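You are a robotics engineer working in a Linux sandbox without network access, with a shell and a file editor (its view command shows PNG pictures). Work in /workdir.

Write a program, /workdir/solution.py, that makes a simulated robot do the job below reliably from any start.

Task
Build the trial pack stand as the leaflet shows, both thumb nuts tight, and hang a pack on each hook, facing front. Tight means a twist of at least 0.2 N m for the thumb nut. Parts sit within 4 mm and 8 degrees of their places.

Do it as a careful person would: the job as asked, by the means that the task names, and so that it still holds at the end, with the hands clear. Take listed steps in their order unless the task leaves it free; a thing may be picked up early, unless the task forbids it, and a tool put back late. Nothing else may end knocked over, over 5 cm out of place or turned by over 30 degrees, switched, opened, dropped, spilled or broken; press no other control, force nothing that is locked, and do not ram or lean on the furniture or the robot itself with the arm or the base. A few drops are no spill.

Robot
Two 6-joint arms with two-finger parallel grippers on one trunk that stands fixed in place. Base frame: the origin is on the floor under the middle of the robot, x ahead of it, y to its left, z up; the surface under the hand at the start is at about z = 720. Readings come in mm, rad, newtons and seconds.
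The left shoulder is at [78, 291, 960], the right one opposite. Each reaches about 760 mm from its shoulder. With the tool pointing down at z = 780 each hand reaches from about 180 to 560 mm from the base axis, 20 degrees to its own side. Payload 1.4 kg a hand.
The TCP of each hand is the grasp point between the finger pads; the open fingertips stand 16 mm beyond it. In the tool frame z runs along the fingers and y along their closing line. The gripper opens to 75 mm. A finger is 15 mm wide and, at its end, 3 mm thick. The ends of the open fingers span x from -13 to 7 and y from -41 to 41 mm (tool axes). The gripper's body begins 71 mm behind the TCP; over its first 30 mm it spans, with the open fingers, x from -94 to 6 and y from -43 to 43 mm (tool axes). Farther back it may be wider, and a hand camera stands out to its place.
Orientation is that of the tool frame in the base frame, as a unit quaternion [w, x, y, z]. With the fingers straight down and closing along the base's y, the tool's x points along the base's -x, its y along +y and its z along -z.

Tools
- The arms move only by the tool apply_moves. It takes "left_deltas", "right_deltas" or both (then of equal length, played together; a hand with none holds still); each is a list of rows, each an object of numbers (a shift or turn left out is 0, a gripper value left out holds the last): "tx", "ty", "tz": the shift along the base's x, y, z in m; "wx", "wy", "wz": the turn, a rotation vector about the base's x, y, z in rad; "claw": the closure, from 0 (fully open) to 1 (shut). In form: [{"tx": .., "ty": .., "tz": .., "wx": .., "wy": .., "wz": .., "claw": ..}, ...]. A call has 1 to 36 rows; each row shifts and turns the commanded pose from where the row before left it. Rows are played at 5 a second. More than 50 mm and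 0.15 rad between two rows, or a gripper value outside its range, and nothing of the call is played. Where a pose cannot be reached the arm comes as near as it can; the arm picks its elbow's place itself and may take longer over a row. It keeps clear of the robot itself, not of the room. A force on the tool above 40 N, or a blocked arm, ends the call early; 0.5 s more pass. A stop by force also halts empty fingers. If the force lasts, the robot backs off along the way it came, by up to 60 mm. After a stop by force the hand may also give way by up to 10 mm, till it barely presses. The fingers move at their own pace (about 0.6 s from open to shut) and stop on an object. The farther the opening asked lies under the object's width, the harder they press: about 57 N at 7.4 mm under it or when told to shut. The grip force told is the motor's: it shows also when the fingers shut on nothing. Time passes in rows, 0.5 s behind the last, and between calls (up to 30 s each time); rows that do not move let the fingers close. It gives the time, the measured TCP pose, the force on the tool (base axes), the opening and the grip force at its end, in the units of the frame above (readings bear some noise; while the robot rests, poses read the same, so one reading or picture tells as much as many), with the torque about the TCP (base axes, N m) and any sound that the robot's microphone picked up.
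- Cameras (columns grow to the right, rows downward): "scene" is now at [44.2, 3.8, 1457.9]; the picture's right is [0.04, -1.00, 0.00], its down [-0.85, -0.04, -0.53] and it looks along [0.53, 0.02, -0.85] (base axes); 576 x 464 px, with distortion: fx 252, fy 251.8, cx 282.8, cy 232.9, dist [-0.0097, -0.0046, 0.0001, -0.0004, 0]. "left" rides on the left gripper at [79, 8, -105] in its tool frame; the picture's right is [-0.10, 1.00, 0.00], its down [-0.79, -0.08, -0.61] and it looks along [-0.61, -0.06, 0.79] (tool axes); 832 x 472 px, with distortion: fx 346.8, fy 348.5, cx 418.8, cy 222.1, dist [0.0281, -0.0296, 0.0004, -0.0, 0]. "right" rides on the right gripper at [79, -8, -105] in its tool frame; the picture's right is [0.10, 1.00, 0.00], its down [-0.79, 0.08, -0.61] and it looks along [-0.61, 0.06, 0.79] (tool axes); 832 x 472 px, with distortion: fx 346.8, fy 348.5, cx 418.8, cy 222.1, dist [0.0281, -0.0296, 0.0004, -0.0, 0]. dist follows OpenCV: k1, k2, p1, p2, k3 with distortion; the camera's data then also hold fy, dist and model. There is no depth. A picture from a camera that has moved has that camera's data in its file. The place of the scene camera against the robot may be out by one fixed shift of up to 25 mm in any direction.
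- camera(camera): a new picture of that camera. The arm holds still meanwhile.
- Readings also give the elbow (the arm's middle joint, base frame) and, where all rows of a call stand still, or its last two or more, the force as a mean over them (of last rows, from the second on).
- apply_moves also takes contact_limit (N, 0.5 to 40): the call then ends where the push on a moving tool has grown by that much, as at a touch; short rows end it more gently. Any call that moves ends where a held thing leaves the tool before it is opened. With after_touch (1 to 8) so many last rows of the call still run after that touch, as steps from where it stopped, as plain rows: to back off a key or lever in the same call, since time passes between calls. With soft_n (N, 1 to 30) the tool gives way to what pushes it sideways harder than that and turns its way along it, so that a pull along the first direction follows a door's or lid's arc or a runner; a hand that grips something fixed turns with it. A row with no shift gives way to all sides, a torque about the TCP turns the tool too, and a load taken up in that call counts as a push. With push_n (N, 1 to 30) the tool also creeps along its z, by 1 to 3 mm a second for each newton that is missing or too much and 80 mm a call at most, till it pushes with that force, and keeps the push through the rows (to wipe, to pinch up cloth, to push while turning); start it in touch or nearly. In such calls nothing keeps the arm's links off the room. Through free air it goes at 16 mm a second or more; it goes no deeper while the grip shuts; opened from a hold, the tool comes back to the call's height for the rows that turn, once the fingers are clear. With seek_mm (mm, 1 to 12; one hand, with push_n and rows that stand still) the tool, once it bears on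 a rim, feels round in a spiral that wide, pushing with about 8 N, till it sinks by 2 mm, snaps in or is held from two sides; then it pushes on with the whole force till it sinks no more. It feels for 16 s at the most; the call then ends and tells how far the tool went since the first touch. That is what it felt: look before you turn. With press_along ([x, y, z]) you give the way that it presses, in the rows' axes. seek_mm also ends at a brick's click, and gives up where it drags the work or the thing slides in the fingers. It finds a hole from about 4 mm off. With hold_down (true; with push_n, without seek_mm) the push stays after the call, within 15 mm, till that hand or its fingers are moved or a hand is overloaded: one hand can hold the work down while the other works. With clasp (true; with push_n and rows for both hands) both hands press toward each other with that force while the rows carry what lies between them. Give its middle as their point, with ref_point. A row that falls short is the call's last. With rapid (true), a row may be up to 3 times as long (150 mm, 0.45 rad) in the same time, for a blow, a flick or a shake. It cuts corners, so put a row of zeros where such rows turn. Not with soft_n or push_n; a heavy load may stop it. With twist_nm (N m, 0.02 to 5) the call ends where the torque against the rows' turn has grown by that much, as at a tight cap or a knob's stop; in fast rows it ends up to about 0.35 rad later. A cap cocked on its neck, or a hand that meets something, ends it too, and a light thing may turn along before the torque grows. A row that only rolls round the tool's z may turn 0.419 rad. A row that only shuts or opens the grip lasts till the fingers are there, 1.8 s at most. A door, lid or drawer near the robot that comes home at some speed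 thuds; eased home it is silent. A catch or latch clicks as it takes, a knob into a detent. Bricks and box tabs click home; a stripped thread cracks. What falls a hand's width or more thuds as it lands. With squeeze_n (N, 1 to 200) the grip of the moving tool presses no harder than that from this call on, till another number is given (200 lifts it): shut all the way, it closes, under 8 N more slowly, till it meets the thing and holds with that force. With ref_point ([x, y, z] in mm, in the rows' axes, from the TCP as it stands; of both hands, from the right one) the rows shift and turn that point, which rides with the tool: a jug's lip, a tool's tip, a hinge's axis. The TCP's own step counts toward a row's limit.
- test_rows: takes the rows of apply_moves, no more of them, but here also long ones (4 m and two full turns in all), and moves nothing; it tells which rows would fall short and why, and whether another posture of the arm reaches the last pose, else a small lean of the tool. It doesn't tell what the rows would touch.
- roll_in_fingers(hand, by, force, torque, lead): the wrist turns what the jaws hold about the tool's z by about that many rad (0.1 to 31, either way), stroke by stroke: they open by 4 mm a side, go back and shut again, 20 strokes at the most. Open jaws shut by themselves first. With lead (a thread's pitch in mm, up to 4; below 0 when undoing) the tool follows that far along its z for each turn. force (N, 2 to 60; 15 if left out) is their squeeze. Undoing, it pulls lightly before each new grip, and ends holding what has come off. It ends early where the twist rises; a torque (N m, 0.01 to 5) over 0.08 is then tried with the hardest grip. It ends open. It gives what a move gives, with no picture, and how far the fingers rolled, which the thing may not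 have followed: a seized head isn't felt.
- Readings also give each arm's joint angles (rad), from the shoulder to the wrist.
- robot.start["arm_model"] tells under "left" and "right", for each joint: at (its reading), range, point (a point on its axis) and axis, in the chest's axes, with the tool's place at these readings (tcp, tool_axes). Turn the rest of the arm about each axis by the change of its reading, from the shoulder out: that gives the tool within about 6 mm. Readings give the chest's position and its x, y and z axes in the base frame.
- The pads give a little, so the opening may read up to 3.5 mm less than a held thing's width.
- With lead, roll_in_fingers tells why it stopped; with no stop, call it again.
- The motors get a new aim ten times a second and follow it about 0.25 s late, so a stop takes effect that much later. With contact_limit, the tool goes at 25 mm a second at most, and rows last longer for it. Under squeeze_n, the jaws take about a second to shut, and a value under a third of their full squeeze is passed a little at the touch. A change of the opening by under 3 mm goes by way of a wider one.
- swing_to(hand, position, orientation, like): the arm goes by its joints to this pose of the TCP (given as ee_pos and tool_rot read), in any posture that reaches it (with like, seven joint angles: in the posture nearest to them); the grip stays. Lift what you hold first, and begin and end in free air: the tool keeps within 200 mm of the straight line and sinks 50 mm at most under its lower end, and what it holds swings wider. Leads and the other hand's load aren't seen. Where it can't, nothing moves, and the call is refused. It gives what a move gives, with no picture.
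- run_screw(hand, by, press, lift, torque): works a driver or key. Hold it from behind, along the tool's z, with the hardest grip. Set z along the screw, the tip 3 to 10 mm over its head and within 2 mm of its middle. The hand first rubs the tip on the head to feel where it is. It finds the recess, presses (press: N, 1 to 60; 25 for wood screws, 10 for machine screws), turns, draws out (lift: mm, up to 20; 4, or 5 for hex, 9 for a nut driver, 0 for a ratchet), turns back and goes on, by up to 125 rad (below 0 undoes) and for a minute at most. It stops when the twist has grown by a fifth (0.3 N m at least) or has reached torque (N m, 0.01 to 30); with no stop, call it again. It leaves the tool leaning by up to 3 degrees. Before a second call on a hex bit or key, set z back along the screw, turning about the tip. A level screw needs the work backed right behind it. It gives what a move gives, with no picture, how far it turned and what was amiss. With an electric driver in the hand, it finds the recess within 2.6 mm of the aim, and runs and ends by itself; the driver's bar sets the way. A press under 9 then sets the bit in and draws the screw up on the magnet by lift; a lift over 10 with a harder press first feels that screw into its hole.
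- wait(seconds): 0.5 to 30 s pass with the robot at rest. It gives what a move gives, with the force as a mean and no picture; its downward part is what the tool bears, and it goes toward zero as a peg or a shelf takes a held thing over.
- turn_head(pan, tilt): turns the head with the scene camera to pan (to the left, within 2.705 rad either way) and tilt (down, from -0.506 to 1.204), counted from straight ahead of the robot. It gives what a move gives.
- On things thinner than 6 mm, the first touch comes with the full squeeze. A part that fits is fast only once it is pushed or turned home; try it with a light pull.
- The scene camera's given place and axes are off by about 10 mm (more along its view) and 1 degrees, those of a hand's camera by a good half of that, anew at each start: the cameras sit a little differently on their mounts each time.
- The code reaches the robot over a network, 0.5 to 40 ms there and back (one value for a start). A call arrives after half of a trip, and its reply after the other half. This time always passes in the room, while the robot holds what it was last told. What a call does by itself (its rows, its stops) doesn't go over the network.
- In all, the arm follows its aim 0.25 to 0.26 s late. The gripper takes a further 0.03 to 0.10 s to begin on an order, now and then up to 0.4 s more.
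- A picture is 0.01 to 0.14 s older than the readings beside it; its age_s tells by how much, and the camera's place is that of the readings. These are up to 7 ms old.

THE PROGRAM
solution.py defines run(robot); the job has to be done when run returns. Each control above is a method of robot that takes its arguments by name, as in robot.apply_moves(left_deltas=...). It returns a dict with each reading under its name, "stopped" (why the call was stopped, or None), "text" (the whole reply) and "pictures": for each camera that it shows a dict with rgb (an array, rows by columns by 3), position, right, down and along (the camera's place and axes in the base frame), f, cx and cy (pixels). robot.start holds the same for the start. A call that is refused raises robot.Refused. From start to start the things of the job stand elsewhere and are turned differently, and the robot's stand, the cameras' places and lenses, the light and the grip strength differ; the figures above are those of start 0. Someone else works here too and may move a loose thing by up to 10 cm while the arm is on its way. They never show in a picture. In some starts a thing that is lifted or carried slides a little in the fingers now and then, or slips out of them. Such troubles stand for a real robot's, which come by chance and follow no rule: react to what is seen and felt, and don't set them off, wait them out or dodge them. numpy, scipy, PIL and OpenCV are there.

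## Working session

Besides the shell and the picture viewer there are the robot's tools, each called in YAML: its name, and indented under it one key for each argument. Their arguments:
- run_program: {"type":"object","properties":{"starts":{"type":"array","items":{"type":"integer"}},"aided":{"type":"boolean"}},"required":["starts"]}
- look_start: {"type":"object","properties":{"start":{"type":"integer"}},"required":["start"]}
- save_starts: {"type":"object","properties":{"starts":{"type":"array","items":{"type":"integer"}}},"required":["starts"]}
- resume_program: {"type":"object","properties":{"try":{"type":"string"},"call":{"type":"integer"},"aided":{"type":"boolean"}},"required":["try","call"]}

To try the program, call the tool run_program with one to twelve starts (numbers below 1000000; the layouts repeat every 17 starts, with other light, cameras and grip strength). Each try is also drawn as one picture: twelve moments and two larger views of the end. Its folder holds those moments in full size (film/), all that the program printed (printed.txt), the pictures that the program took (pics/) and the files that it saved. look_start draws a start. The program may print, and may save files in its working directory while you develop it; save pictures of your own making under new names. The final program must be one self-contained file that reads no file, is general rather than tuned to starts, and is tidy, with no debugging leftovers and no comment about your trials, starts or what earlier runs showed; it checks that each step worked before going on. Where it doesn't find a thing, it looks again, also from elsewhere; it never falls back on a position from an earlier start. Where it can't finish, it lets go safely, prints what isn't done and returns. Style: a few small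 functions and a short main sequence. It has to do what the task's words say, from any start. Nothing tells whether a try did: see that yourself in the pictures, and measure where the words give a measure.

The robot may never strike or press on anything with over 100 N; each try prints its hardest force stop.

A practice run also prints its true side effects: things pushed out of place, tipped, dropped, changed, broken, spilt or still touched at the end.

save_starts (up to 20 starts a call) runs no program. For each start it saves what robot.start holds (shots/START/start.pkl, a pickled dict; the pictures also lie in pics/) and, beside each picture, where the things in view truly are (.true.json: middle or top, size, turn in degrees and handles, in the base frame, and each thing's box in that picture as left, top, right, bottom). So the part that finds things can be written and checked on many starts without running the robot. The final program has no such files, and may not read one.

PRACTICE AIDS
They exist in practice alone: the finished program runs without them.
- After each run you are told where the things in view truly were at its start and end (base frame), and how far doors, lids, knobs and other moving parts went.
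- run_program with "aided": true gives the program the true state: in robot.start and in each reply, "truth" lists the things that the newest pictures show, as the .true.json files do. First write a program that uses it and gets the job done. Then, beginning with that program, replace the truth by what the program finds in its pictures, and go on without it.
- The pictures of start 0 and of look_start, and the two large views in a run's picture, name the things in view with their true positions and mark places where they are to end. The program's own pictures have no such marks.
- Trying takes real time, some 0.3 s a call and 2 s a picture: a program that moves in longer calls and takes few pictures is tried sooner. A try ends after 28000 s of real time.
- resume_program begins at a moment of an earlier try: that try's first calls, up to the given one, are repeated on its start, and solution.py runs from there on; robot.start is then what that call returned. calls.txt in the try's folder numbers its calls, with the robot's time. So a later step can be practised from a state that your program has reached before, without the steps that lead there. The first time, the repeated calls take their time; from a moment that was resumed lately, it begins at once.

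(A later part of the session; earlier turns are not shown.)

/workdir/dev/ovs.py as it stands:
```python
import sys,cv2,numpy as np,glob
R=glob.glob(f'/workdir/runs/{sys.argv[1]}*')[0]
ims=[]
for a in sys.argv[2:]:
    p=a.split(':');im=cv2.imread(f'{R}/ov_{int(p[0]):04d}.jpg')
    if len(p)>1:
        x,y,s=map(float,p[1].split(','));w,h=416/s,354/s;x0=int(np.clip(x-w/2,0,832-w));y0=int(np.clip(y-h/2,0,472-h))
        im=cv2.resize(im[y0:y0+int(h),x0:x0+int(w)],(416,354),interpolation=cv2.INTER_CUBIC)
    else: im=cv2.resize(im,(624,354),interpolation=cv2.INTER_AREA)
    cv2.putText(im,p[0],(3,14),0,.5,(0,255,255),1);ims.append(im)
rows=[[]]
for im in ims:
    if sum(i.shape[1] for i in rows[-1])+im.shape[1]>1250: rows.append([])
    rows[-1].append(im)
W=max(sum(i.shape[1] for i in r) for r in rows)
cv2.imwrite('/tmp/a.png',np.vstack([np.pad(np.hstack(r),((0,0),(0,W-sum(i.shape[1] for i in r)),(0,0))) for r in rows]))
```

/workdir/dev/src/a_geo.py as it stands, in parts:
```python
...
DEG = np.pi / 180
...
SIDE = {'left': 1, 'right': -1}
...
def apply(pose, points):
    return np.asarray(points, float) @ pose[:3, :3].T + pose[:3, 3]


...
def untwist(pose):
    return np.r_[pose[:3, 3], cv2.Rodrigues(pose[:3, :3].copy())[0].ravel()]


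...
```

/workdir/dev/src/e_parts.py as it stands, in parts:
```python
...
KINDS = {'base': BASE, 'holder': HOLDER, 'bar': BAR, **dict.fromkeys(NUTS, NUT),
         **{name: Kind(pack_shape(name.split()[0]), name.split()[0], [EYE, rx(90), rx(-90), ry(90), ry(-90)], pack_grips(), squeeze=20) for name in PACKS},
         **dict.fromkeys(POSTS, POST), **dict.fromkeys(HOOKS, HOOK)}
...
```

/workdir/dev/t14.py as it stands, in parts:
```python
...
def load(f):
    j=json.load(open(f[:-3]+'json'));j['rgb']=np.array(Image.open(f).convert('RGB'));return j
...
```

run_program:
  starts: [35,36,37,42,46,50]
  aided: true

```text
start 35: the program ran to its end; ended at 291 s after 193 calls; force stops 0; side effects: none; picture: runs/051_start35/film.png
truly, at the start (base frame, mm): stand base middle [441.0, 55.0, 739.0], turned -96.0 degrees; stand post middle [397.0, -159.0, 809.0], turned -81.0 degrees; stand post middle [409.0, -238.0, 809.0], turned -81.0 degrees; crossbar middle [321.0, 71.0, 731.0], turned -85.0 degrees; display hook middle [302.0, -161.0, 755.0], turned -81.0 degrees; vitamin d pack middle [367.0, 353.0, 767.0], turned -5.0 degrees; display hook middle [310.0, -213.0, 755.0], turned -81.0 degrees; probiotic pack middle [234.0, 228.0, 767.0], turned 134.0 degrees; display hook middle [318.0, -264.0, 755.0], turned -81.0 degrees; melatonin pack middle [387.0, 253.0, 767.0], turned -55.0 degrees; thumb nut middle [209.0, 96.0, 728.0], turned 34.0 degrees; thumb nut middle [207.0, -23.0, 728.0], turned -116.0 degrees; parts holder middle [344.0, -208.0, 742.0], turned -81.0 degrees; leaflet middle [649.0, 83.0, 853.0], turned -89.0 degrees; ginkgo bottle middle [355.0, -390.0, 761.0], turned -90.0 degrees; biotin bottle middle [255.0, -390.0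, 758.0], turned -105.0 degrees
truly, at the end (base frame, mm): stand base middle [410.0, 47.0, 739.0], turned -99.0 degrees; stand post middle [506.0, -109.0, 731.0], turned -114.0 degrees; stand post middle [409.0, -238.0, 809.0], turned -81.0 degrees; crossbar middle [317.0, 130.0, 731.0], turned -99.0 degrees; display hook middle [302.0, -161.0, 755.0], turned -81.0 degrees; vitamin d pack middle [367.0, 353.0, 767.0], turned -5.0 degrees; display hook middle [310.0, -213.0, 755.0], turned -81.0 degrees; probiotic pack middle [234.0, 228.0, 767.0], turned 134.0 degrees; display hook middle [318.0, -264.0, 755.0], turned -81.0 degrees; melatonin pack middle [387.0, 253.0, 767.0], turned -55.0 degrees; thumb nut middle [209.0, 96.0, 728.0], turned 34.0 degrees; thumb nut middle [207.0, -23.0, 728.0], turned -116.0 degrees; magnesium bottle middle [225.0, -475.0, 764.0], turned -80.0 degrees; biotin bottle middle [255.0, -390.0, 758.0], turned -105.0 degrees; turmeric bottle middle [315.0, -475.0, 763.0], turned -65.0 degrees; brown carton left bottom flap middle [245.0, -630.0, 728.0], turned to 0.0 degrees (shut 90.0, open 0.0)
truly, parts that move: brown carton left bottom flap turns from 90 (shut) to 0 (open) degrees: 0 at the start, 0 to 0 on the way, 0 at the end
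DROPS {'left post': 0.32, 'first nut': 0.22, 'second hook': 0.58, 'green pack': 0.71}
Setback: the arm was stopped: dropped.
Setback: there is no way to take the left post to its place.
Setback: there is no way to take the left post to its place.
Setback: there is no way to take the left post to its place.
Setback: there is no way to take the left post to its place.
Setback: there is no way to take the left post to its place.
Setback: there is no way to take the left post to its place.
Not done: left post, right post, bar, first nut, second nut, first hook, second hook, third hook, orange pack, green pack, blue pack.
calls 193 time 305

start 36: the program ran to its end; ended at 672 s after 440 calls; force stops 0; side effects: none; picture: runs/051_start36/film.png
truly, at the start (base frame, mm): stand base middle [598.0, 98.0, 739.0], turned -93.0 degrees; stand post middle [608.0, -122.0, 809.0], turned -75.0 degrees; stand post middle [629.0, -199.0, 809.0], turned -75.0 degrees; crossbar middle [412.0, 43.0, 731.0], turned -89.0 degrees; display hook middle [514.0, -135.0, 755.0], turned -75.0 degrees; vitamin d pack middle [614.0, 373.0, 767.0], turned -100.0 degrees; display hook middle [528.0, -185.0, 755.0], turned -75.0 degrees; probiotic pack middle [410.0, 213.0, 767.0], turned -5.0 degrees; display hook middle [542.0, -235.0, 755.0], turned -75.0 degrees; melatonin pack middle [477.0, 252.0, 767.0], turned 174.0 degrees; thumb nut middle [351.0, 219.0, 728.0], turned 6.0 degrees; thumb nut middle [351.0, 29.0, 728.0], turned 71.0 degrees; magnesium bottle middle [375.0, -425.0, 764.0], turned -80.0 degrees; turmeric bottle middle [465.0, -425.0, 763.0], turned -65.0 degrees; brown carton left bottom flap middle [395.0, -580.0, 728.0], turned to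 0.0 degrees (shut 90.0, open 0.0); biotin bottle middle [405.0, -340.0, 758.0], turned -105.0 degrees
truly, at the end (base frame, mm): stand base middle [409.0, 36.0, 739.0], turned -93.0 degrees; stand post middle [447.0, 156.0, 807.0], turned -4.0 degrees; stand post middle [521.0, -102.0, 736.0], turned -75.0 degrees; crossbar middle [536.0, 329.0, 731.0], turned -22.0 degrees; display hook middle [449.0, 291.0, 730.0], turned -59.0 degrees; vitamin d pack middle [614.0, 373.0, 767.0], turned -100.0 degrees; display hook middle [373.0, -218.0, 730.0], turned -179.0 degrees; probiotic pack middle [410.0, 213.0, 767.0], turned -5.0 degrees; display hook middle [540.0, -236.0, 755.0], turned -75.0 degrees; melatonin pack middle [477.0, 252.0, 767.0], turned 174.0 degrees; thumb nut middle [351.0, 219.0, 728.0], turned 6.0 degrees; thumb nut middle [440.0, -249.0, 728.0], turned -54.0 degrees; magnesium bottle middle [375.0, -425.0, 764.0], turned -80.0 degrees; brown carton left bottom flap middle [395.0, -580.0, 728.0], turned to 0.0 degrees (shut 90.0, open 0.0); brown carton front bottom flap middle [391.0, -610.0, 722.0], turned to 0.0 degrees (shut 90.0, open 0.0); biotin bottle middle [405.0, -340.0, 758.0], turned -105.0 degrees
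truly, parts that move: brown carton left bottom flap turns from 90 (shut) to 0 (open) degrees: 0 at the start, 0 to 0 on the way, 0 at the end; brown carton front bottom flap turns from 90 (shut) to 0 (open) degrees: 0 at the start, 0 to 0 on the way, 0 at the end
DROPS {'right post': 0.87, 'first nut': 0.47, 'second hook': 0.52, 'blue pack': 0.46}
Setback: the arm was stopped: dropped.
Setback: there is no way to take the right post to its place.
Setback: there is no way to take the right post to its place.
Setback: there is no way to take the right post to its place.
Setback: there is no way to take the right post to its place.
Setback: the right post is not where it was.
Setback: there is no way to take the right post to its place.
Not done: right post, bar, first nut, second nut, first hook, second hook, third hook, orange pack, green pack, blue pack.
calls 440 time 652

start 37: the program ran to its end; ended at 1072 s after 641 calls; force stops 0; side effects: none; picture: runs/051_start37/film.png
truly, at the start (base frame, mm): stand base middle [505.0, -27.0, 739.0], turned -64.0 degrees; stand post middle [494.0, -257.0, 809.0], turned -72.0 degrees; stand post middle [519.0, -334.0, 809.0], turned -72.0 degrees; crossbar middle [334.0, -37.0, 731.0], turned -91.0 degrees; display hook middle [402.0, -275.0, 755.0], turned -72.0 degrees; vitamin d pack middle [372.0, 294.0, 767.0], turned 41.0 degrees; display hook middle [418.0, -324.0, 755.0], turned -72.0 degrees; probiotic pack middle [363.0, 215.0, 767.0], turned 92.0 degrees; display hook middle [434.0, -374.0, 755.0], turned -72.0 degrees; melatonin pack middle [537.0, 168.0, 767.0], turned 164.0 degrees; thumb nut middle [290.0, 136.0, 728.0], turned 79.0 degrees; thumb nut middle [279.0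, 46.0, 728.0], turned -37.0 degrees; parts holder middle [449.0, -314.0, 742.0], turned -72.0 degrees; biotin bottle middle [305.0, -490.0, 758.0], turned -105.0 degrees; ginkgo bottle middle [405.0, -490.0, 761.0], turned -90.0 degrees
truly, at the end (base frame, mm): stand base middle [413.0, 12.0, 739.0], turned -93.0 degrees; stand post middle [450.0, 133.0, 807.0], turned -5.0 degrees; stand post middle [436.0, -111.0, 807.0], turned -93.0 degrees; crossbar middle [313.0, -287.0, 729.0], turned -92.0 degrees; display hook middle [296.0, -57.0, 730.0], turned 37.0 degrees; vitamin d pack middle [372.0, 294.0, 767.0], turned 41.0 degrees; display hook middle [417.0, -324.0, 755.0], turned -72.0 degrees; probiotic pack middle [363.0, 215.0, 767.0], turned 92.0 degrees; display hook middle [499.0, -171.0, 730.0], turned -76.0 degrees; melatonin pack middle [537.0, 168.0, 767.0], turned 164.0 degrees; thumb nut middle [290.0, 136.0, 728.0], turned 79.0 degrees; thumb nut middle [279.0, 46.0, 728.0], turned -37.0 degrees; magnesium bottle middle [275.0, -575.0, 764.0], turned -80.0 degrees; biotin bottle middle [305.0, -490.0, 758.0], turned -105.0 degrees; turmeric bottle middle [365.0, -575.0, 763.0], turned -65.0 degrees; ginkgo bottle middle [405.0, -490.0, 761.0], turned -90.0 degrees
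DROPS {'bar': 0.46, 'first nut': 0.13, 'third hook': 0.44, 'orange pack': 0.29}
Setback: the bar is not where it was.
Setback: the arm was stopped: dropped.
Setback: the bar cannot be found.
Setback: there is no way to take the bar to its place.
Setback: there is no way to take the bar to its place.
Setback: there is no way to take the bar to its place.
Setback: there is no way to take the bar to its place.
Setback: there is no way to take the bar to its place.
Not done: bar, first nut, second nut, first hook, second hook, third hook, orange pack, green pack, blue pack.
calls 641 time 1080

start 42: the program ran to its end; ended at 1537 s after 1188 calls; force stops 0; side effects: none; picture: runs/051_start42/film.png
truly, at the start (base frame, mm): stand base middle [457.0, 142.0, 739.0], turned -76.0 degrees; stand post middle [393.0, -140.0, 809.0], turned -110.0 degrees; stand post middle [366.0, -215.0, 809.0], turned -110.0 degrees; crossbar middle [326.0, 101.0, 731.0], turned -90.0 degrees; display hook middle [309.0, -97.0, 755.0], turned -110.0 degrees; vitamin d pack middle [361.0, 362.0, 767.0], turned -82.0 degrees; display hook middle [291.0, -146.0, 755.0], turned -110.0 degrees; probiotic pack middle [239.0, 233.0, 767.0], turned -90.0 degrees; display hook middle [274.0, -195.0, 755.0], turned -110.0 degrees; melatonin pack middle [475.0, 379.0, 767.0], turned -116.0 degrees; thumb nut middle [249.0, 302.0, 728.0], turned 77.0 degrees; thumb nut middle [232.0, 120.0, 728.0], turned -70.0 degrees; parts holder middle [323.0, -157.0, 742.0], turned -110.0 degrees; biotin bottle middle [305.0, -340.0, 758.0], turned -105.0 degrees; ginkgo bottle middle [405.0, -340.0, 761.0], turned -90.0 degrees
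truly, at the end (base frame, mm): stand base middle [393.0, 85.0, 739.0], turned -114.0 degrees; stand post middle [470.0, 185.0, 807.0], turned 66.0 degrees; stand post middle [371.0, -39.0, 807.0], turned -23.0 degrees; crossbar middle [421.0, 72.0, 869.0], turned -114.0 degrees; display hook middle [293.0, -90.0, 755.0], turned -105.0 degrees; vitamin d pack middle [362.0, 367.0, 767.0], turned -82.0 degrees; display hook middle [278.0, -143.0, 755.0], turned -105.0 degrees; probiotic pack middle [239.0, 233.0, 767.0], turned -90.0 degrees; display hook middle [264.0, -193.0, 755.0], turned -105.0 degrees; melatonin pack middle [475.0, 379.0, 767.0], turned -116.0 degrees; thumb nut middle [443.0, 121.0, 736.0], turned 26.0 degrees; thumb nut middle [236.0, 118.0, 728.0], turned -70.0 degrees; magnesium bottle middle [275.0, -425.0, 764.0], turned -80.0 degrees; brown carton left bottom flap middle [295.0, -580.0, 728.0], turned to 0.0 degrees (shut 90.0, open 0.0); brown carton front bottom flap middle [291.0, -610.0, 722.0], turned to 0.0 degrees (shut 90.0, open 0.0); biotin bottle middle [305.0, -340.0, 758.0], turned -105.0 degrees
truly, parts that move: brown carton left bottom flap turns from 90 (shut) to 0 (open) degrees: 0 at the start, 0 to 0 on the way, 0 at the end; brown carton front bottom flap turns from 90 (shut) to 0 (open) degrees: 0 at the start, 0 to 0 on the way, 0 at the end; brown carton left wall turns from 90 (shut) to 0 (open) degrees: 2 at the start, 2 to 2 on the way, 2 at the end
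DROPS {'left post': 0.22, 'first nut': 0.36, 'third hook': 0.6, 'orange pack': 0.86}
Setback: the arm was stopped: dropped.
Setback: there is no way to take the left post to its place.
Setback: the left post does not go into its seat.
Setback: the left post does not go into its seat.
Setback: the base is not where it was.
Setback: the arm was stopped: dropped.
Setback: there is no way to take the first nut to its place.
Setback: there is no way to take the first nut to its place.
Setback: there is no way to take the first nut to its place.
Setback: there is no way to take the first nut to its place.
Setback: there is no way to take the first nut to its place.
Setback: there is no way to take the first nut to its place.
Not done: first nut, second nut, first hook, second hook, third hook, orange pack, green pack, blue pack.
calls 1188 time 1748

start 46: the program ran to its end; ended at 1546 s after 735 calls; force stops 0; side effects: hooks base is still touched; picture: runs/051_start46/film.png
truly, at the start (base frame, mm): stand base middle [554.0, 92.0, 739.0], turned -66.0 degrees; stand post middle [541.0, -153.0, 809.0], turned -103.0 degrees; stand post middle [523.0, -231.0, 809.0], turned -103.0 degrees; crossbar middle [388.0, 80.0, 731.0], turned 96.0 degrees; display hook middle [453.0, -120.0, 755.0], turned -103.0 degrees; vitamin d pack middle [510.0, 364.0, 767.0], turned 80.0 degrees; display hook middle [441.0, -171.0, 755.0], turned -103.0 degrees; probiotic pack middle [307.0, 201.0, 767.0], turned -69.0 degrees; display hook middle [429.0, -222.0, 755.0], turned -103.0 degrees; melatonin pack middle [466.0, 297.0, 767.0], turned 2.0 degrees; thumb nut middle [397.0, 263.0, 728.0], turned 102.0 degrees; thumb nut middle [324.0, -33.0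, 728.0], turned 104.0 degrees; magnesium bottle middle [325.0, -475.0, 764.0], turned -80.0 degrees; biotin bottle middle [355.0, -390.0, 758.0], turned -105.0 degrees; turmeric bottle middle [415.0, -475.0, 763.0], turned -65.0 degrees; ginkgo bottle middle [455.0, -390.0, 761.0], turned -90.0 degrees
truly, at the end (base frame, mm): stand base middle [232.0, 425.0, 823.0], turned -16.0 degrees; stand post middle [358.0, 313.0, 727.0], turned 11.0 degrees; stand post middle [422.0, 284.0, 799.0], turned -35.0 degrees; crossbar middle [498.0, -338.0, 731.0], turned 19.0 degrees; display hook middle [418.0, -243.0, 755.0], turned -68.0 degrees; vitamin d pack middle [510.0, 364.0, 767.0], turned 80.0 degrees; display hook middle [435.0, -286.0, 755.0], turned -69.0 degrees; probiotic pack middle [307.0, 201.0, 767.0], turned -69.0 degrees; display hook middle [452.0, -331.0, 755.0], turned -69.0 degrees; melatonin pack middle [565.0, 346.0, 767.0], turned -106.0 degrees; thumb nut middle [411.0, 339.0, 728.0], turned -106.0 degrees; thumb nut middle [338.0, -157.0, 728.0], turned -21.0 degrees; magnesium bottle middle [325.0, -475.0, 764.0], turned -80.0 degrees; biotin bottle middle [355.0, -390.0, 758.0], turned -105.0 degrees; brown carton left bottom flap middle [345.0, -630.0, 728.0], turned to 0.0 degrees (shut 90.0, open 0.0); turmeric bottle middle [415.0, -475.0, 763.0], turned -65.0 degrees
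truly, parts that move: brown carton left bottom flap turns from 90 (shut) to 0 (open) degrees: 0 at the start, 0 to 0 on the way, 0 at the end
DROPS {'left post': 0.88, 'second nut': 0.36, 'second hook': 0.39, 'orange pack': 0.43}
Setback: the arm was stopped: dropped.
Setback: the left post is not where it was.
Setback: the right post is not where it was.
Setback: the right post cannot be found.
Setback: the base is not where it was.
Setback: the base cannot be found.
Setback: the base cannot be found.
Setback: the base cannot be found.
Setback: the base cannot be found.
Not done: right post, bar, first nut, second nut, first hook, second hook, third hook, orange pack, green pack, blue pack.
calls 735 time 1754

start 50: the program ran to its end; ended at 2315 s after 1249 calls; force stops 0; side effects: none; picture: runs/051_start50/film.png
truly, at the start (base frame, mm): stand base middle [491.0, 66.0, 739.0], turned -116.0 degrees; stand post middle [525.0, -186.0, 809.0], turned -104.0 degrees; stand post middle [506.0, -263.0, 809.0], turned -104.0 degrees; crossbar middle [323.0, 79.0, 731.0], turned -84.0 degrees; display hook middle [437.0, -152.0, 755.0], turned -104.0 degrees; vitamin d pack middle [396.0, 267.0, 767.0], turned 40.0 degrees; display hook middle [425.0, -202.0, 755.0], turned -104.0 degrees; probiotic pack middle [328.0, 263.0, 767.0], turned -104.0 degrees; display hook middle [412.0, -253.0, 755.0], turned -104.0 degrees; melatonin pack middle [498.0, 278.0, 767.0], turned -78.0 degrees; thumb nut middle [268.0, 158.0, 728.0], turned 10.0 degrees; thumb nut middle [265.0, 27.0, 728.0], turned 4.0 degrees; magnesium bottle middle [275.0, -475.0, 764.0], turned -80.0 degrees; biotin bottle middle [305.0, -390.0, 758.0], turned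 -105.0 degrees; turmeric bottle middle [365.0, -475.0, 763.0], turned -65.0 degrees; ginkgo bottle middle [405.0, -390.0, 761.0], turned -90.0 degrees
truly, at the end (base frame, mm): stand base middle [408.0, 45.0, 739.0], turned -98.0 degrees; stand post middle [454.0, 161.0, 807.0], turned -10.0 degrees; stand post middle [422.0, -81.0, 807.0], turned -98.0 degrees; crossbar middle [438.0, 41.0, 869.0], turned -98.0 degrees; display hook middle [437.0, -152.0, 755.0], turned -104.0 degrees; vitamin d pack middle [396.0, 267.0, 767.0], turned 40.0 degrees; display hook middle [425.0, -202.0, 755.0], turned -104.0 degrees; probiotic pack middle [328.0, 263.0, 767.0], turned -104.0 degrees; display hook middle [412.0, -253.0, 755.0], turned -104.0 degrees; melatonin pack middle [472.0, 336.0, 767.0], turned -82.0 degrees; thumb nut middle [454.0, 162.0, 886.0], turned 113.0 degrees; thumb nut middle [402.0, -112.0, 735.0], turned -23.0 degrees; magnesium bottle middle [275.0, -475.0, 764.0], turned -80.0 degrees; biotin bottle middle [305.0, -390.0, 758.0], turned -105.0 degrees; turmeric bottle middle [365.0, -475.0, 763.0], turned -65.0 degrees; brown carton left bottom flap middle [295.0, -630.0, 728.0], turned to 0.0 degrees (shut 90.0, open 0.0)
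truly, parts that move: brown carton left bottom flap turns from 90 (shut) to 0 (open) degrees: 0 at the start, 0 to 0 on the way, 0 at the end
DROPS {'left post': 0.74, 'second nut': 0.67, 'third hook': 0.76, 'blue pack': 0.68}
Setback: the arm was stopped: dropped.
Setback: there is no way to take the left post to its place.
Setback: there is no way to take the left post to its place.
Setback: the left post is not where it was.
Setback: the left post is not where it was.
The first nut is tight: it bears 0.38 N m.
Setback: the arm was stopped: dropped.
Setback: the second nut cannot be found.
Setback: the second nut cannot be found.
Setback: the second nut cannot be found.
Setback: the second nut cannot be found.
Setback: the second nut cannot be found.
Setback: the second nut cannot be found.
Not done: second nut, first hook, second hook, third hook, orange pack, green pack, blue pack.
calls 1249 time 2033
```

```bash
cd /workdir/dev; ./lg 051_start46 'DROP left' 130 | grep -v 'step\|GLANCE\|sink\|travel\|ray az\|WATCH' | head -130
```

```text
DROP left post [472.3 194.6 840.2]
==== checkpoint setback call 236
#236 recover
#236 check_load right
 !! check_load the left post has slipped out of the hand
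==== checkpoint left post call 236
#236 fit left post
#236 examine base
 #241 left holh:79 basb:90 lefp:2 firh:80 sup74
#241 examine left post
 #244 left orap:65 blup:86 basb:77 lefp:4 holh:- firn:91 sup70
 #247 left basb:81 grep:82 lefp:14 sup66
#247 examine left post
 #250 left lefp:6 basb:85 grep:82 sup62
 #253 left orap:73 blup:87 lefp:10 basb:82 sup76
#253 locate left post
 #256 left basb:80 orap:79 blup:88 sup70
#256 spot left post 
 -> True
 #259 left basb:88 grep:69 lefp:68 blup:88 firn:87 sup79
#259 spot left post 
 -> True
#259 examine left post 
 #262 left basb:75 grep:81 holh:89 lefp:77 sup51
#262 fetch left post
#262 plan left post [ 0.1 -0. 42. ] 
#262 grasp left post left grip(p90 w14 b14)
 #265 left basb:86 grep:75 lefp:62 sup72
 #268 left basb:87 grep:71 lefp:61 sup70
#279 check_load left
 #280 left basb:89 grep:77 lefp:68 sup63
#280 plan left post [ 0.1 -0. 42. ] 
#280 set_down left [364.9 272.4 727. ] [364.9 272.4 727. ]
#282 check_load left
 #283 left orap:75 blup:89 firn:84 lefp:78
#286 let_go left grip(p90 w14 b14)
 #289 left orap:75 blup:90 lefp:53 firn:91
#289 examine left post
 #292 left blup:87 orap:81 lefp:33 firn:87
 #295 left basb:73 lefp:47 grep:89 orap:80 blup:80 firn:89 sup76
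#295 locate left post
 #298 left basb:81 orap:84 blup:88 grep:88 firn:89 sup68
#298 spot left post 
 -> True
 #301 left basb:80 orap:80 lefp:80 grep:74 firn:84 sup64
#301 spot left post 
 -> False
#304 spot left post 
 -> True
 #307 left basb:86 grep:78 lefp:62 blup:93 sup83
#307 spot left post 
 -> True
#307 examine left post 
 #310 left basb:89 grep:66 orap:69 blup:84 lefp:29 firn:90 sup79
 #316 right basb:81 grep:84 blup:87 lefp:59 orap:88 firn:84 sup77
#316 plan left post [ 0.2 0.1 42. ] 
#316 grasp left post left grip(p90 w14 b14)
 #322 left grep:71 basb:81 lefp:42 firn:88 sup78
 !! grasp the left post is not where it was
==== checkpoint setback call 323
#323 recover
==== checkpoint left post call 323
#323 fit left post
#323 examine base
 #326 left basb:81 holh:82 blup:86 lefp:40 orap:76 sech:80 firh:82 secn:91 rigp:85 firn:93 sup78
#326 examine left post
 #329 left basb:83 holh:84 grep:75 lefp:43 firh:80 firn:81 blup:97 sup81
 #332 left basb:78 grep:76 lefp:51 holh:- sup60
 #337 right basb:88 grep:79 lefp:35 sup79
#337 locate left post
 #342 left basb:85 blup:88 grep:88 orap:78 firn:91 sup78
#342 spot left post 
 -> True
 #345 left basb:83 holh:88 lefp:58 firh:87 grep:75 sup81
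#345 spot left post 
 -> False
#348 spot left post 
 -> True
 #351 right holh:87 basb:65 barb:76 sech:75 firh:82 thih:74 lefp:29 rigp:86 sup38
#351 spot left post 
 -> False
#351 spot left post 
 -> True
 #354 right holh:87 basb:86 barb:77 lefp:26 thih:73 sech:72 rigp:63 firh:85 secn:89 sup85
#354 spot left post 
 -> False
 #359 left basb:78 grep:76 sup65
#359 spot left post 
 -> False
 #362 left holh:83 basb:91 grep:84 sup80
#362 spot left post 
 -> True
 #365 left basb:80 holh:88 lefp:31 secn:90 blup:91 grep:77 sech:91 sup79
#365 spot left post 
 -> False
 #368 left basb:90 blup:88 grep:82 orap:83 sup89
#368 spot left post 
 -> True
 #371 left holh:80 grep:76 basb:92 rigp:72 lefp:38 barb:78 firh:77 sech:83 secn:91 sup75
#371 spot left post 
 -> False
 #374 left basb:79 orap:70 blup:88 sup60
#374 spot left post 
 -> True
 #377 left orap:62 blup:83 lefp:26
#377 spot left post 
 -> False
 #380 left basb:82 holh:89 barb:77 grep:83 secn:92 thih:78 orap:88 sech:- sup78
#380 spot left post 
 -> True
 #385 right holh:79 barb:80 basb:71 lefp:35 sech:80 thih:78 secn:79 rigp:84 firh:87 sup65
#385 spot left post 
 -> False
 #388 right holh:83 barb:78 basb:82 firh:81 sech:87 thih:83 rigp:- sup76
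#388 spot left post 
 -> True
 #391 right basb:76 holh:82 barb:84 rigp:68 firh:82 thih:79 sech:83 lefp:21 secn:95 sup48
#391 spot left post 
 -> True
#391 examine left post 
 #394 right barb:84 holh:69 lefp:71 rigp:76 thih:-
#394 fetch left post
#394 plan left post [ 0.3 0.1 42. ] 
#394 grasp left post right grip(p60 w14 b0)
 #397 right rigp:87 barb:74 lefp:62
 #400 right rigp:84 lefp:72 barb:69 holh:-
#407 check_load right
 #408 right lefp:84 rigp:69
#408 plan left post [ 0.3 0.1 42. ] 
#408 present right
```

View /workdir/runs/051_start46/film.png

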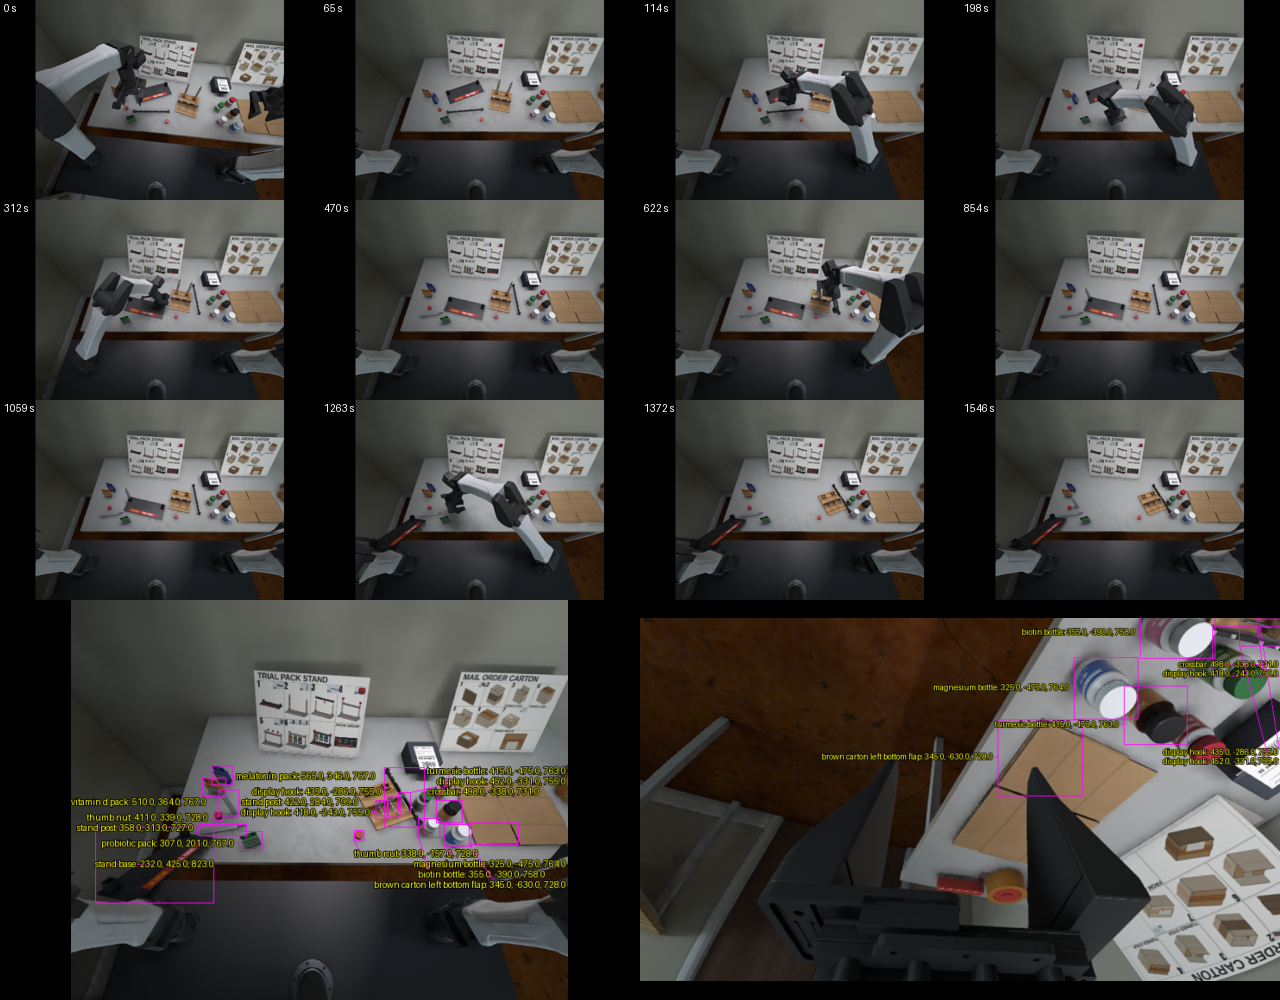

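```bash
cd /workdir/dev; ./lg 051_start46 '#408 present' 130 | grep -v 'step\|GLANCE\|sink\|ray az\|WATCH\|spot\|-> ' | grep -n '!!\|grasp\|set_down\|TRUE\|checkpoint\|locate' | head -50; grep -n 'stopped\|sound' ../runs/051_start46/log.txt | sed 's/  */ /g' | cut -c1-200 | tail; python3 ovs.py 051_start46 262 289 292 322 329 337
```

```text
20: TRUE left post [473.0, 194.0, 807.0] -15.0 0 err [-2.2 1.2 0.5] -104.6
22:==== checkpoint right post call 444
26:#444 grasp right post right grip(p30 w14 b0)
30: !! grasp the right post is not where it was
31:==== checkpoint setback call 450
33:==== checkpoint right post call 450
45:#463 locate right post
89: !! locate the right post cannot be found
90:==== checkpoint setback call 532
92:==== checkpoint right post call 532
98:#537 locate right post
114:#557 grasp right post left grip(p20 w14 b0)
125: !! present the base is not where it was
126:==== checkpoint setback call 574
130:==== checkpoint right post call 575
138:#584 locate base
160: !! locate the base cannot be found
161:==== checkpoint setback call 617
166:==== checkpoint right post call 619
168:#619 locate base
190: !! locate the base cannot be found
191:==== checkpoint setback call 652
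195:==== checkpoint right post call 653
197:#653 locate base
219: !! locate the base cannot be found
220:==== checkpoint setback call 686
224:==== checkpoint right post call 687
226:#687 locate base
248: !! locate the base cannot be found
249:==== checkpoint setback call 720
253:#721 set_down left [420. 285. 720.] [420. 285. 720.]
372: !! travel the arm was stopped: dropped
```

View /tmp/a.png

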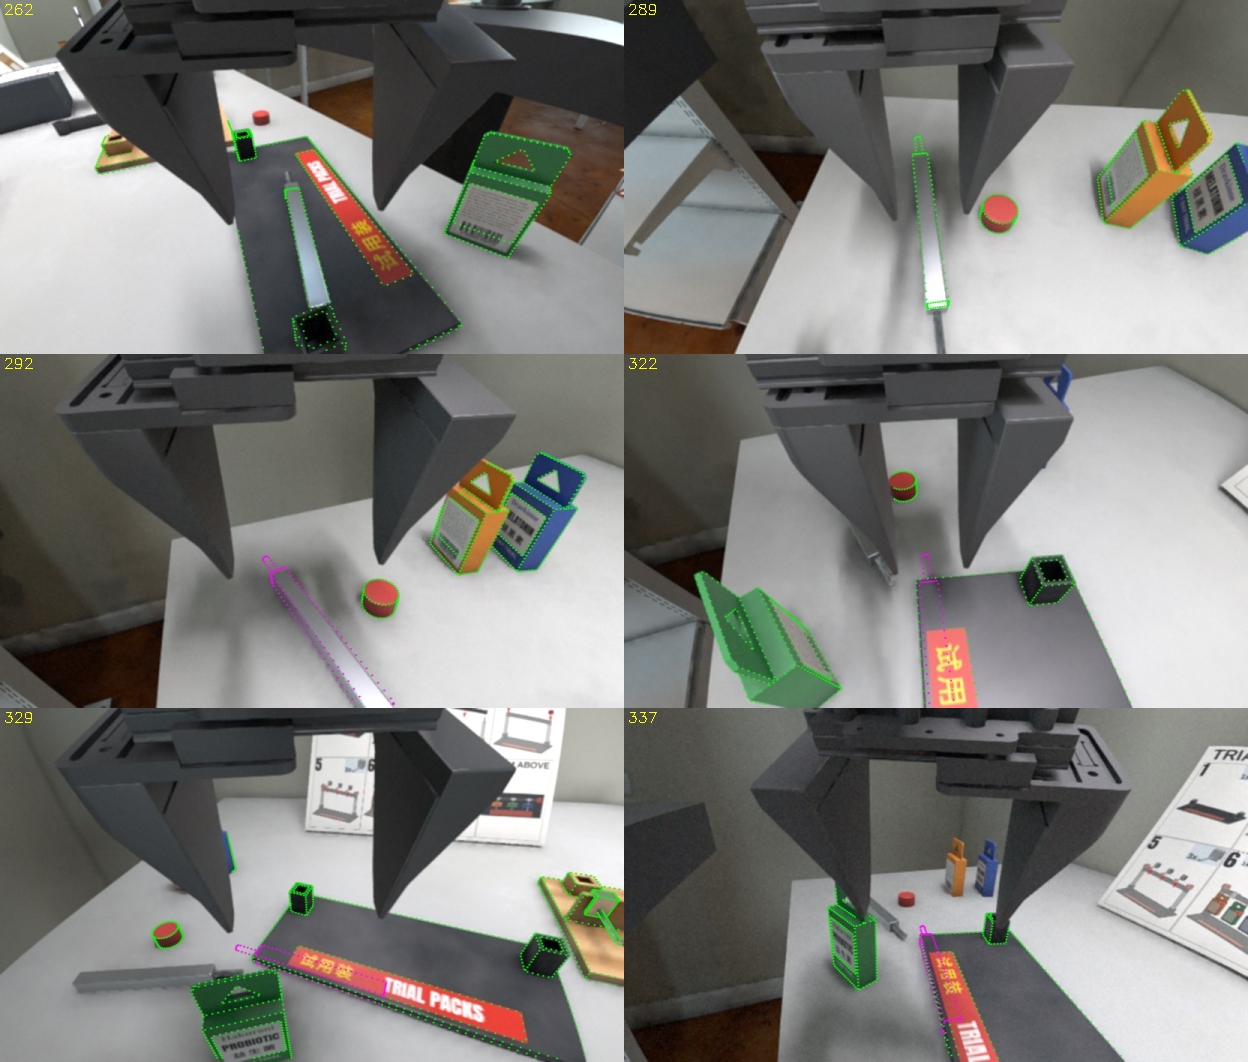

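```bash
cd /workdir/dev; cat > /tmp/sl.py <<'E'
import sys;sys.path.insert(0,'/workdir/dev')
from lib import *
np.set_printoptions(precision=1,suppress=True)
for r in sorted(glob.glob('/workdir/runs/04[3589]_*')+glob.glob('/workdir/runs/050_*')):
    prev={};ev=[];holds=0
    for f in sorted(glob.glob(r+'/raw_*.pkl')):
        d=pickle.load(open(f,'rb'));cur={}
        for k,(t,dd) in d['frames'].items():
            if dd['parent'] in SIDE and k in KINDS and k in d['parts']: cur[k]=apply(dd['local'],KINDS[k].shape.middle*(k!='bar')),inv(dd['local'])[:3,3],dd['local']
        for k in cur:
            if k not in prev: holds+=1
            else:
                dl=untwist(inv(prev[k][2])@cur[k][2]);m=norm(cur[k][1]-prev[k][1])
                if norm(dl[3:])<0.5 and (m>3 or norm(dl[3:])>6*DEG): ev.append(f"{f[-8:-4]}{k.split()[-1]}:{cur[k][1][2]-prev[k][1][2]:+.0f}/{m:.0f}/{norm(dl[3:])/DEG:.0f}")
        prev=cur
    print(r[14:],holds,*ev)
E
python3 /tmp/sl.py; grep -n 'stopped' -B12 ../runs/048_start7/log.txt | sed 's/  */ /g' | cut -c1-260 | head -30
```

```text
043_start0 0
043_start1 0
043_start12 0
043_start13 0
043_start3 0
043_start4 0
043_start6 0
043_start8 0
045_start0 15
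045_start1 15 0202post:-6/6/0 0205post:+6/8/1
045_start5 18 0398post:+3/3/0 0500nut:+1/1/24
045_start6 14 0265post:-4/4/0 0274post:+4/4/1 0495nut:-0/1/24
048_start10 13 0409post:-4/4/1 0410post:+2/3/1
048_start11 16 0073bar:-3/3/0 0329post:-3/3/0
048_start7 6 0459post:+4/4/1 0460post:-4/4/0 0489post:+4/4/0 0498post:-4/4/0
048_start9 16 0465bar:+3/3/0
049_start19 14 0342bar:-4/4/0 0343bar:+4/4/0 0493nut:+1/1/16
049_start25 15
049_start27 12 0383post:-3/3/1 0427bar:+11/11/1
049_start29 17
050_start24 17 0485nut:+4/4/0
050_start30 14
050_start31 15
050_start32 14 0359post:+6/6/0 0495bar:+3/3/0
050_start33 15 0165post:+0/3/1 0438nut:+4/4/0
050_start44 15 0363post:+6/6/0
895- -> 0.61
896- #525 apply l n2 [0. 0. 0. 0. 0. 0.] {'squeeze_n': 200} [466.5, 481.5, 740.1] F [-0.5, 0.0, 2.3] w 5.5 Tz -0.05 59.4 
897-611s #525 glide left [466.3 485.2 784.9]
898- #526 apply l n1 [ 0.1 0.1 15. 0. -0. 0. ] [465.9, 480.8, 750.7] F [4.6, 2.4, -4.5] w 5.5 Tz -0.05 58.7 
899- #527 apply l n1 [ 0.8 0.8 19.3 0.1 -0.5 -0.1] [466.9, 483.0, 769.6] F [0.9, 0.1, -4.8] w 5.5 Tz 0.02 58.5 
900- #528 apply l n1 [-0.2 -1.3 15.4 0.1 0.1 -0.2] [466.3, 480.9, 785.9] F [0.6, 0.3, -3.7] w 5.5 Tz 0.01 59.1 
901- -> 1.44
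902-613s #528 check_load left
903- #529 left camera basb:72 orap:73 barb:84 lefp:72 sup68
904-614s #529 plan bar [ 0.2 0.1 42. ] 
905-614s #529 present left
906-614s #529 travel left [461.9 172.7 933.4]
907: #531 apply l n24 [ -6.8 -301.7 147.7 21.3 2.5 -84.6] [505.9, 462.0, 990.5] F [1.8, 1.8, 2.6] w 0.0 Tz -0.01 45.2 stopped in row 11 (left hand): the held thing left the tool; the commanded pose is now the measured one heard=thud, thud
908: !! travel the arm was stopped: stopped in row 11 (left hand): the held thing left the tool; the commanded pose is now the measured one
```

```bash
cd /workdir/dev; for s in 35 36 37; do echo == $s; ./lg 051_start$s '^DROP ' 110 | grep -v 'step\|GLANCE\|sink\|travel\|ray az\|WATCH\|checkpoint\|recover\|examine base' | head -$((s==37?60:26)); done
```

```text
== 35
DROP left post [430.2 -87.2 834.3]
#146 check_load left
 !! check_load the left post has slipped out of the hand
#146 fit left post
 #149 left holh:84 basb:87 barb:80 lefp:16 secn:92 firn:90 rigp:77 sup83
#149 examine left post
 #154 right basb:87 barb:75 lefp:25 firn:86 secn:90 sup72
 #157 right holh:86 lefp:17 rigp:73 basb:72 thih:79 sech:94 sup58
#157 locate left post
 #160 right basb:82 holh:81 rigp:53 thih:95 sup73
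#160 spot left post 
 -> True
 #163 right lefp:66 basb:62 sup37
#163 spot left post 
 -> True
#163 examine left post 
 #166 right basb:84 lefp:73 holh:76 barb:75 secn:88 firh:83 sup85
#166 fetch left post
#166 plan left post [ 0.1 -0. 42. ] 
 !! plan there is no way to take the left post to its place
#166 make_room left post
#166 fit left post
 #171 left basb:85 holh:89 lefp:61 barb:74 sech:86 firh:87 secn:94 sup76
#171 fetch left post
#171 plan left post [ 0.2 -0. 42. ] 
 !! plan there is no way to take the left post to its place
== 36
DROP right post [429. -86.8 837. ]
#274 check_load right
 !! check_load the right post has slipped out of the hand
#274 fit right post
 #279 left basb:91 holh:62 rigp:26 firh:73 lefp:69 sup81
#279 examine right post
 #284 right basb:65 holh:75 rigp:18 firh:76 sech:76 lefp:72 sup38
 #287 right holh:66 basb:80 rigp:35 thih:66 sech:78 firh:73 secn:87 sup76
#287 examine right post
 #290 right holh:75 basb:74 rigp:32 firh:79 sech:76 barb:74 secn:89 thih:87 lefp:- sup66
 #293 right basb:79 rigp:13 holh:77 lefp:67 firh:90 sup48
#293 locate right post
 #296 right basb:85 holh:78 sech:72 firh:71 lefp:74 thih:84 sup81
#296 spot right post 
 -> True
 #299 right basb:75 holh:79 grep:81 rigp:75 firh:67 sech:68 thih:79 lefp:76 sup57
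#299 spot right post 
 -> True
#299 examine right post 
 #302 right holh:65 rigp:19 basb:63 firh:83 sech:83 thih:78 secn:87 sup65
 #308 left holh:75 basb:72 rigp:25 firh:82 secn:85 sech:78 thih:80 sup77
#311 spot right post 
 -> True
 #314 right holh:69 rigp:36 basb:65 thih:76 firh:81 sech:78 secn:83 sup54
#314 spot right post 
 -> True
== 37
DROP bar [ 373.4 -133. 903.5]
#263 check_load left
 !! check_load the bar has slipped out of the hand
#263 fit bar
 #266 left basb:89 barb:6 rigp:78 lefp:71 secn:89 sup72
#266 examine bar
 #271 right rigp:70 basb:88 barb:10 lefp:76 sup77
 #274 right basb:81 holh:79 barb:6 lefp:56 rigp:70 thih:79 sech:85 firh:79 secn:89 grep:88 firn:90 sup81
#274 locate bar
 #277 right basb:82 holh:80 rigp:75 blup:77 firh:80 sech:87 thih:91 sup72
#277 spot bar 
 -> False
#280 spot bar 
 -> True
 #283 right basb:87 barb:43 holh:83 rigp:72 secn:86 lefp:71 firh:74 sup84
#283 spot bar 
 -> True
#283 examine bar 
 #286 right holh:76 basb:81 barb:45 rigp:66 firh:74 sup75
 #291 left holh:73 barb:44 basb:82 firh:70 rigp:63 sup79
#291 spot bar 
 -> True
 #296 right basb:84 holh:80 barb:28 firh:75 sech:77 thih:84 rigp:75 secn:86 sup78
#296 spot bar 
 -> False
 #299 right basb:77 rigp:70 lefp:74 holh:94 firn:86 secn:87 sup70
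#299 spot bar 
 -> True
 #302 right basb:82 holh:84 barb:44 grep:58 rigp:87 lefp:81 firn:85 secn:88 firh:71 sup83
#302 spot bar 
 -> False
 #305 right holh:81 basb:73 rigp:67 firh:79 sech:75 thih:73 sup67
#305 spot bar 
 -> False
 #308 right basb:84 holh:80 rigp:75 secn:87 sup68
#308 spot bar 
 -> False
 #313 left basb:79 lefp:58 blup:60 rigp:78 secn:88 sup64
#313 spot bar 
 -> True
 #318 right basb:84 barb:38 lefp:81 rigp:76 sup83
#318 spot bar 
 -> False
 #321 right basb:86 rigp:75 sup85
#321 spot bar 
 -> False
 #324 right basb:80 holh:80 grep:66 firh:75 firn:87 secn:87 rigp:- lefp:- sup75
#324 spot bar 
 -> True
 #327 right basb:78 holh:82 barb:27 rigp:68 firh:72 secn:87 lefp:75 sech:80 sup74
#327 spot bar 
 -> False
 #332 left basb:76 grep:68 orap:59 blup:76 rigp:67 secn:89 firn:90 lefp:69 sup70
#332 spot bar 
 -> False
 #337 right holh:80 sech:64 thih:86 firh:80
#337 spot bar 
 -> False
 #342 left basb:79 blup:84 grep:90 lefp:78 secn:87 sup55
#342 spot bar 
```

```bash
cd /workdir/dev; python3 ovs.py 051_start35 163 166; cp /tmp/a.png /tmp/b1.png; python3 ovs.py 051_start36 299 302;cp /tmp/a.png /tmp/b2.png; python3 ovs.py 051_start37 283 305; cp /tmp/a.png /tmp/b3.png; ./lg 051_start50 '^DROP second' 110 | grep 'secn\|DROP\|UNDER' | head -12; ./lg 051_start42 '^DROP first' 110 | grep 'firn\|DROP' | head -8; grep UNDER ../runs/051*/log.txt; python3 -c "
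import cv2,numpy as np
cv2.imwrite('/tmp/a.png',np.vstack([cv2.imread(f'/tmp/b{i}.png') for i in (1,2,3)]))"
```

```text
DROP second nut [ 393.9 -124.2 893.4]
 #698 left basb:80 holh:79 orap:82 blup:86 barb:64 rigp:76 firh:86 thih:83 sech:81 lefp:84 secn:25 grep:94 sup
 #703 right basb:90 holh:79 firh:77 sech:75 rigp:77 secn:20 sup79
 #706 right basb:73 holh:85 thih:86 sech:84 lefp:55 rigp:66 firh:82 secn:34 firn:77 barb:90 sup78
 #712 right basb:82 holh:88 rigp:73 thih:82 sech:84 firh:80 lefp:69 secn:23 firn:87 barb:94 sup76
 #715 right basb:87 rigp:72 firh:54 holh:81 secn:24 sech:86 barb:84 sup87
 #720 left holh:84 basb:87 barb:73 rigp:66 sech:81 firh:81 secn:50 sup76
 #725 right basb:92 holh:85 rigp:72 firh:82 sech:67 secn:31 barb:87 sup79
 #731 right basb:87 rigp:63 holh:88 lefp:56 secn:54 barb:83 firh:90 sup75
 #734 right secn:27
 #740 right basb:92 holh:89 firh:77 rigp:80 sech:79 secn:27 lefp:- sup82
 #746 right basb:81 holh:84 sech:76 rigp:68 thih:82 firh:75 secn:29 sup86
DROP first nut [309. 163.5 912.2]
 #1153 left basb:81 orap:81 holh:86 barb:84 rigp:70 firn:0 lefp:83 sup70
 #1156 left basb:90 grep:76 barb:78 blup:82 firn:0 sup84
 #1159 left basb:91 grep:78 barb:78 holh:85 secn:86 firn:0 sup54
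 #1168 left basb:82 holh:75 barb:67 rigp:65 firh:80 sech:78 firn:84 lefp:67 sup73
 #1171 left basb:86 grep:83 barb:74 lefp:65 rigp:79 secn:88 firn:86 sup68
 #1174 left basb:84 holh:78 thih:85 lefp:79 sech:81 firh:80 firn:87 barb:86 rigp:- sup75
 #1177 left basb:85 holh:79 lefp:73 thih:84 sech:81 firh:81 barb:73 firn:85 rigp:80 sup75
../runs/051_start42/log.txt:UNDER 1142
../runs/051_start50/log.txt:UNDER 685
```

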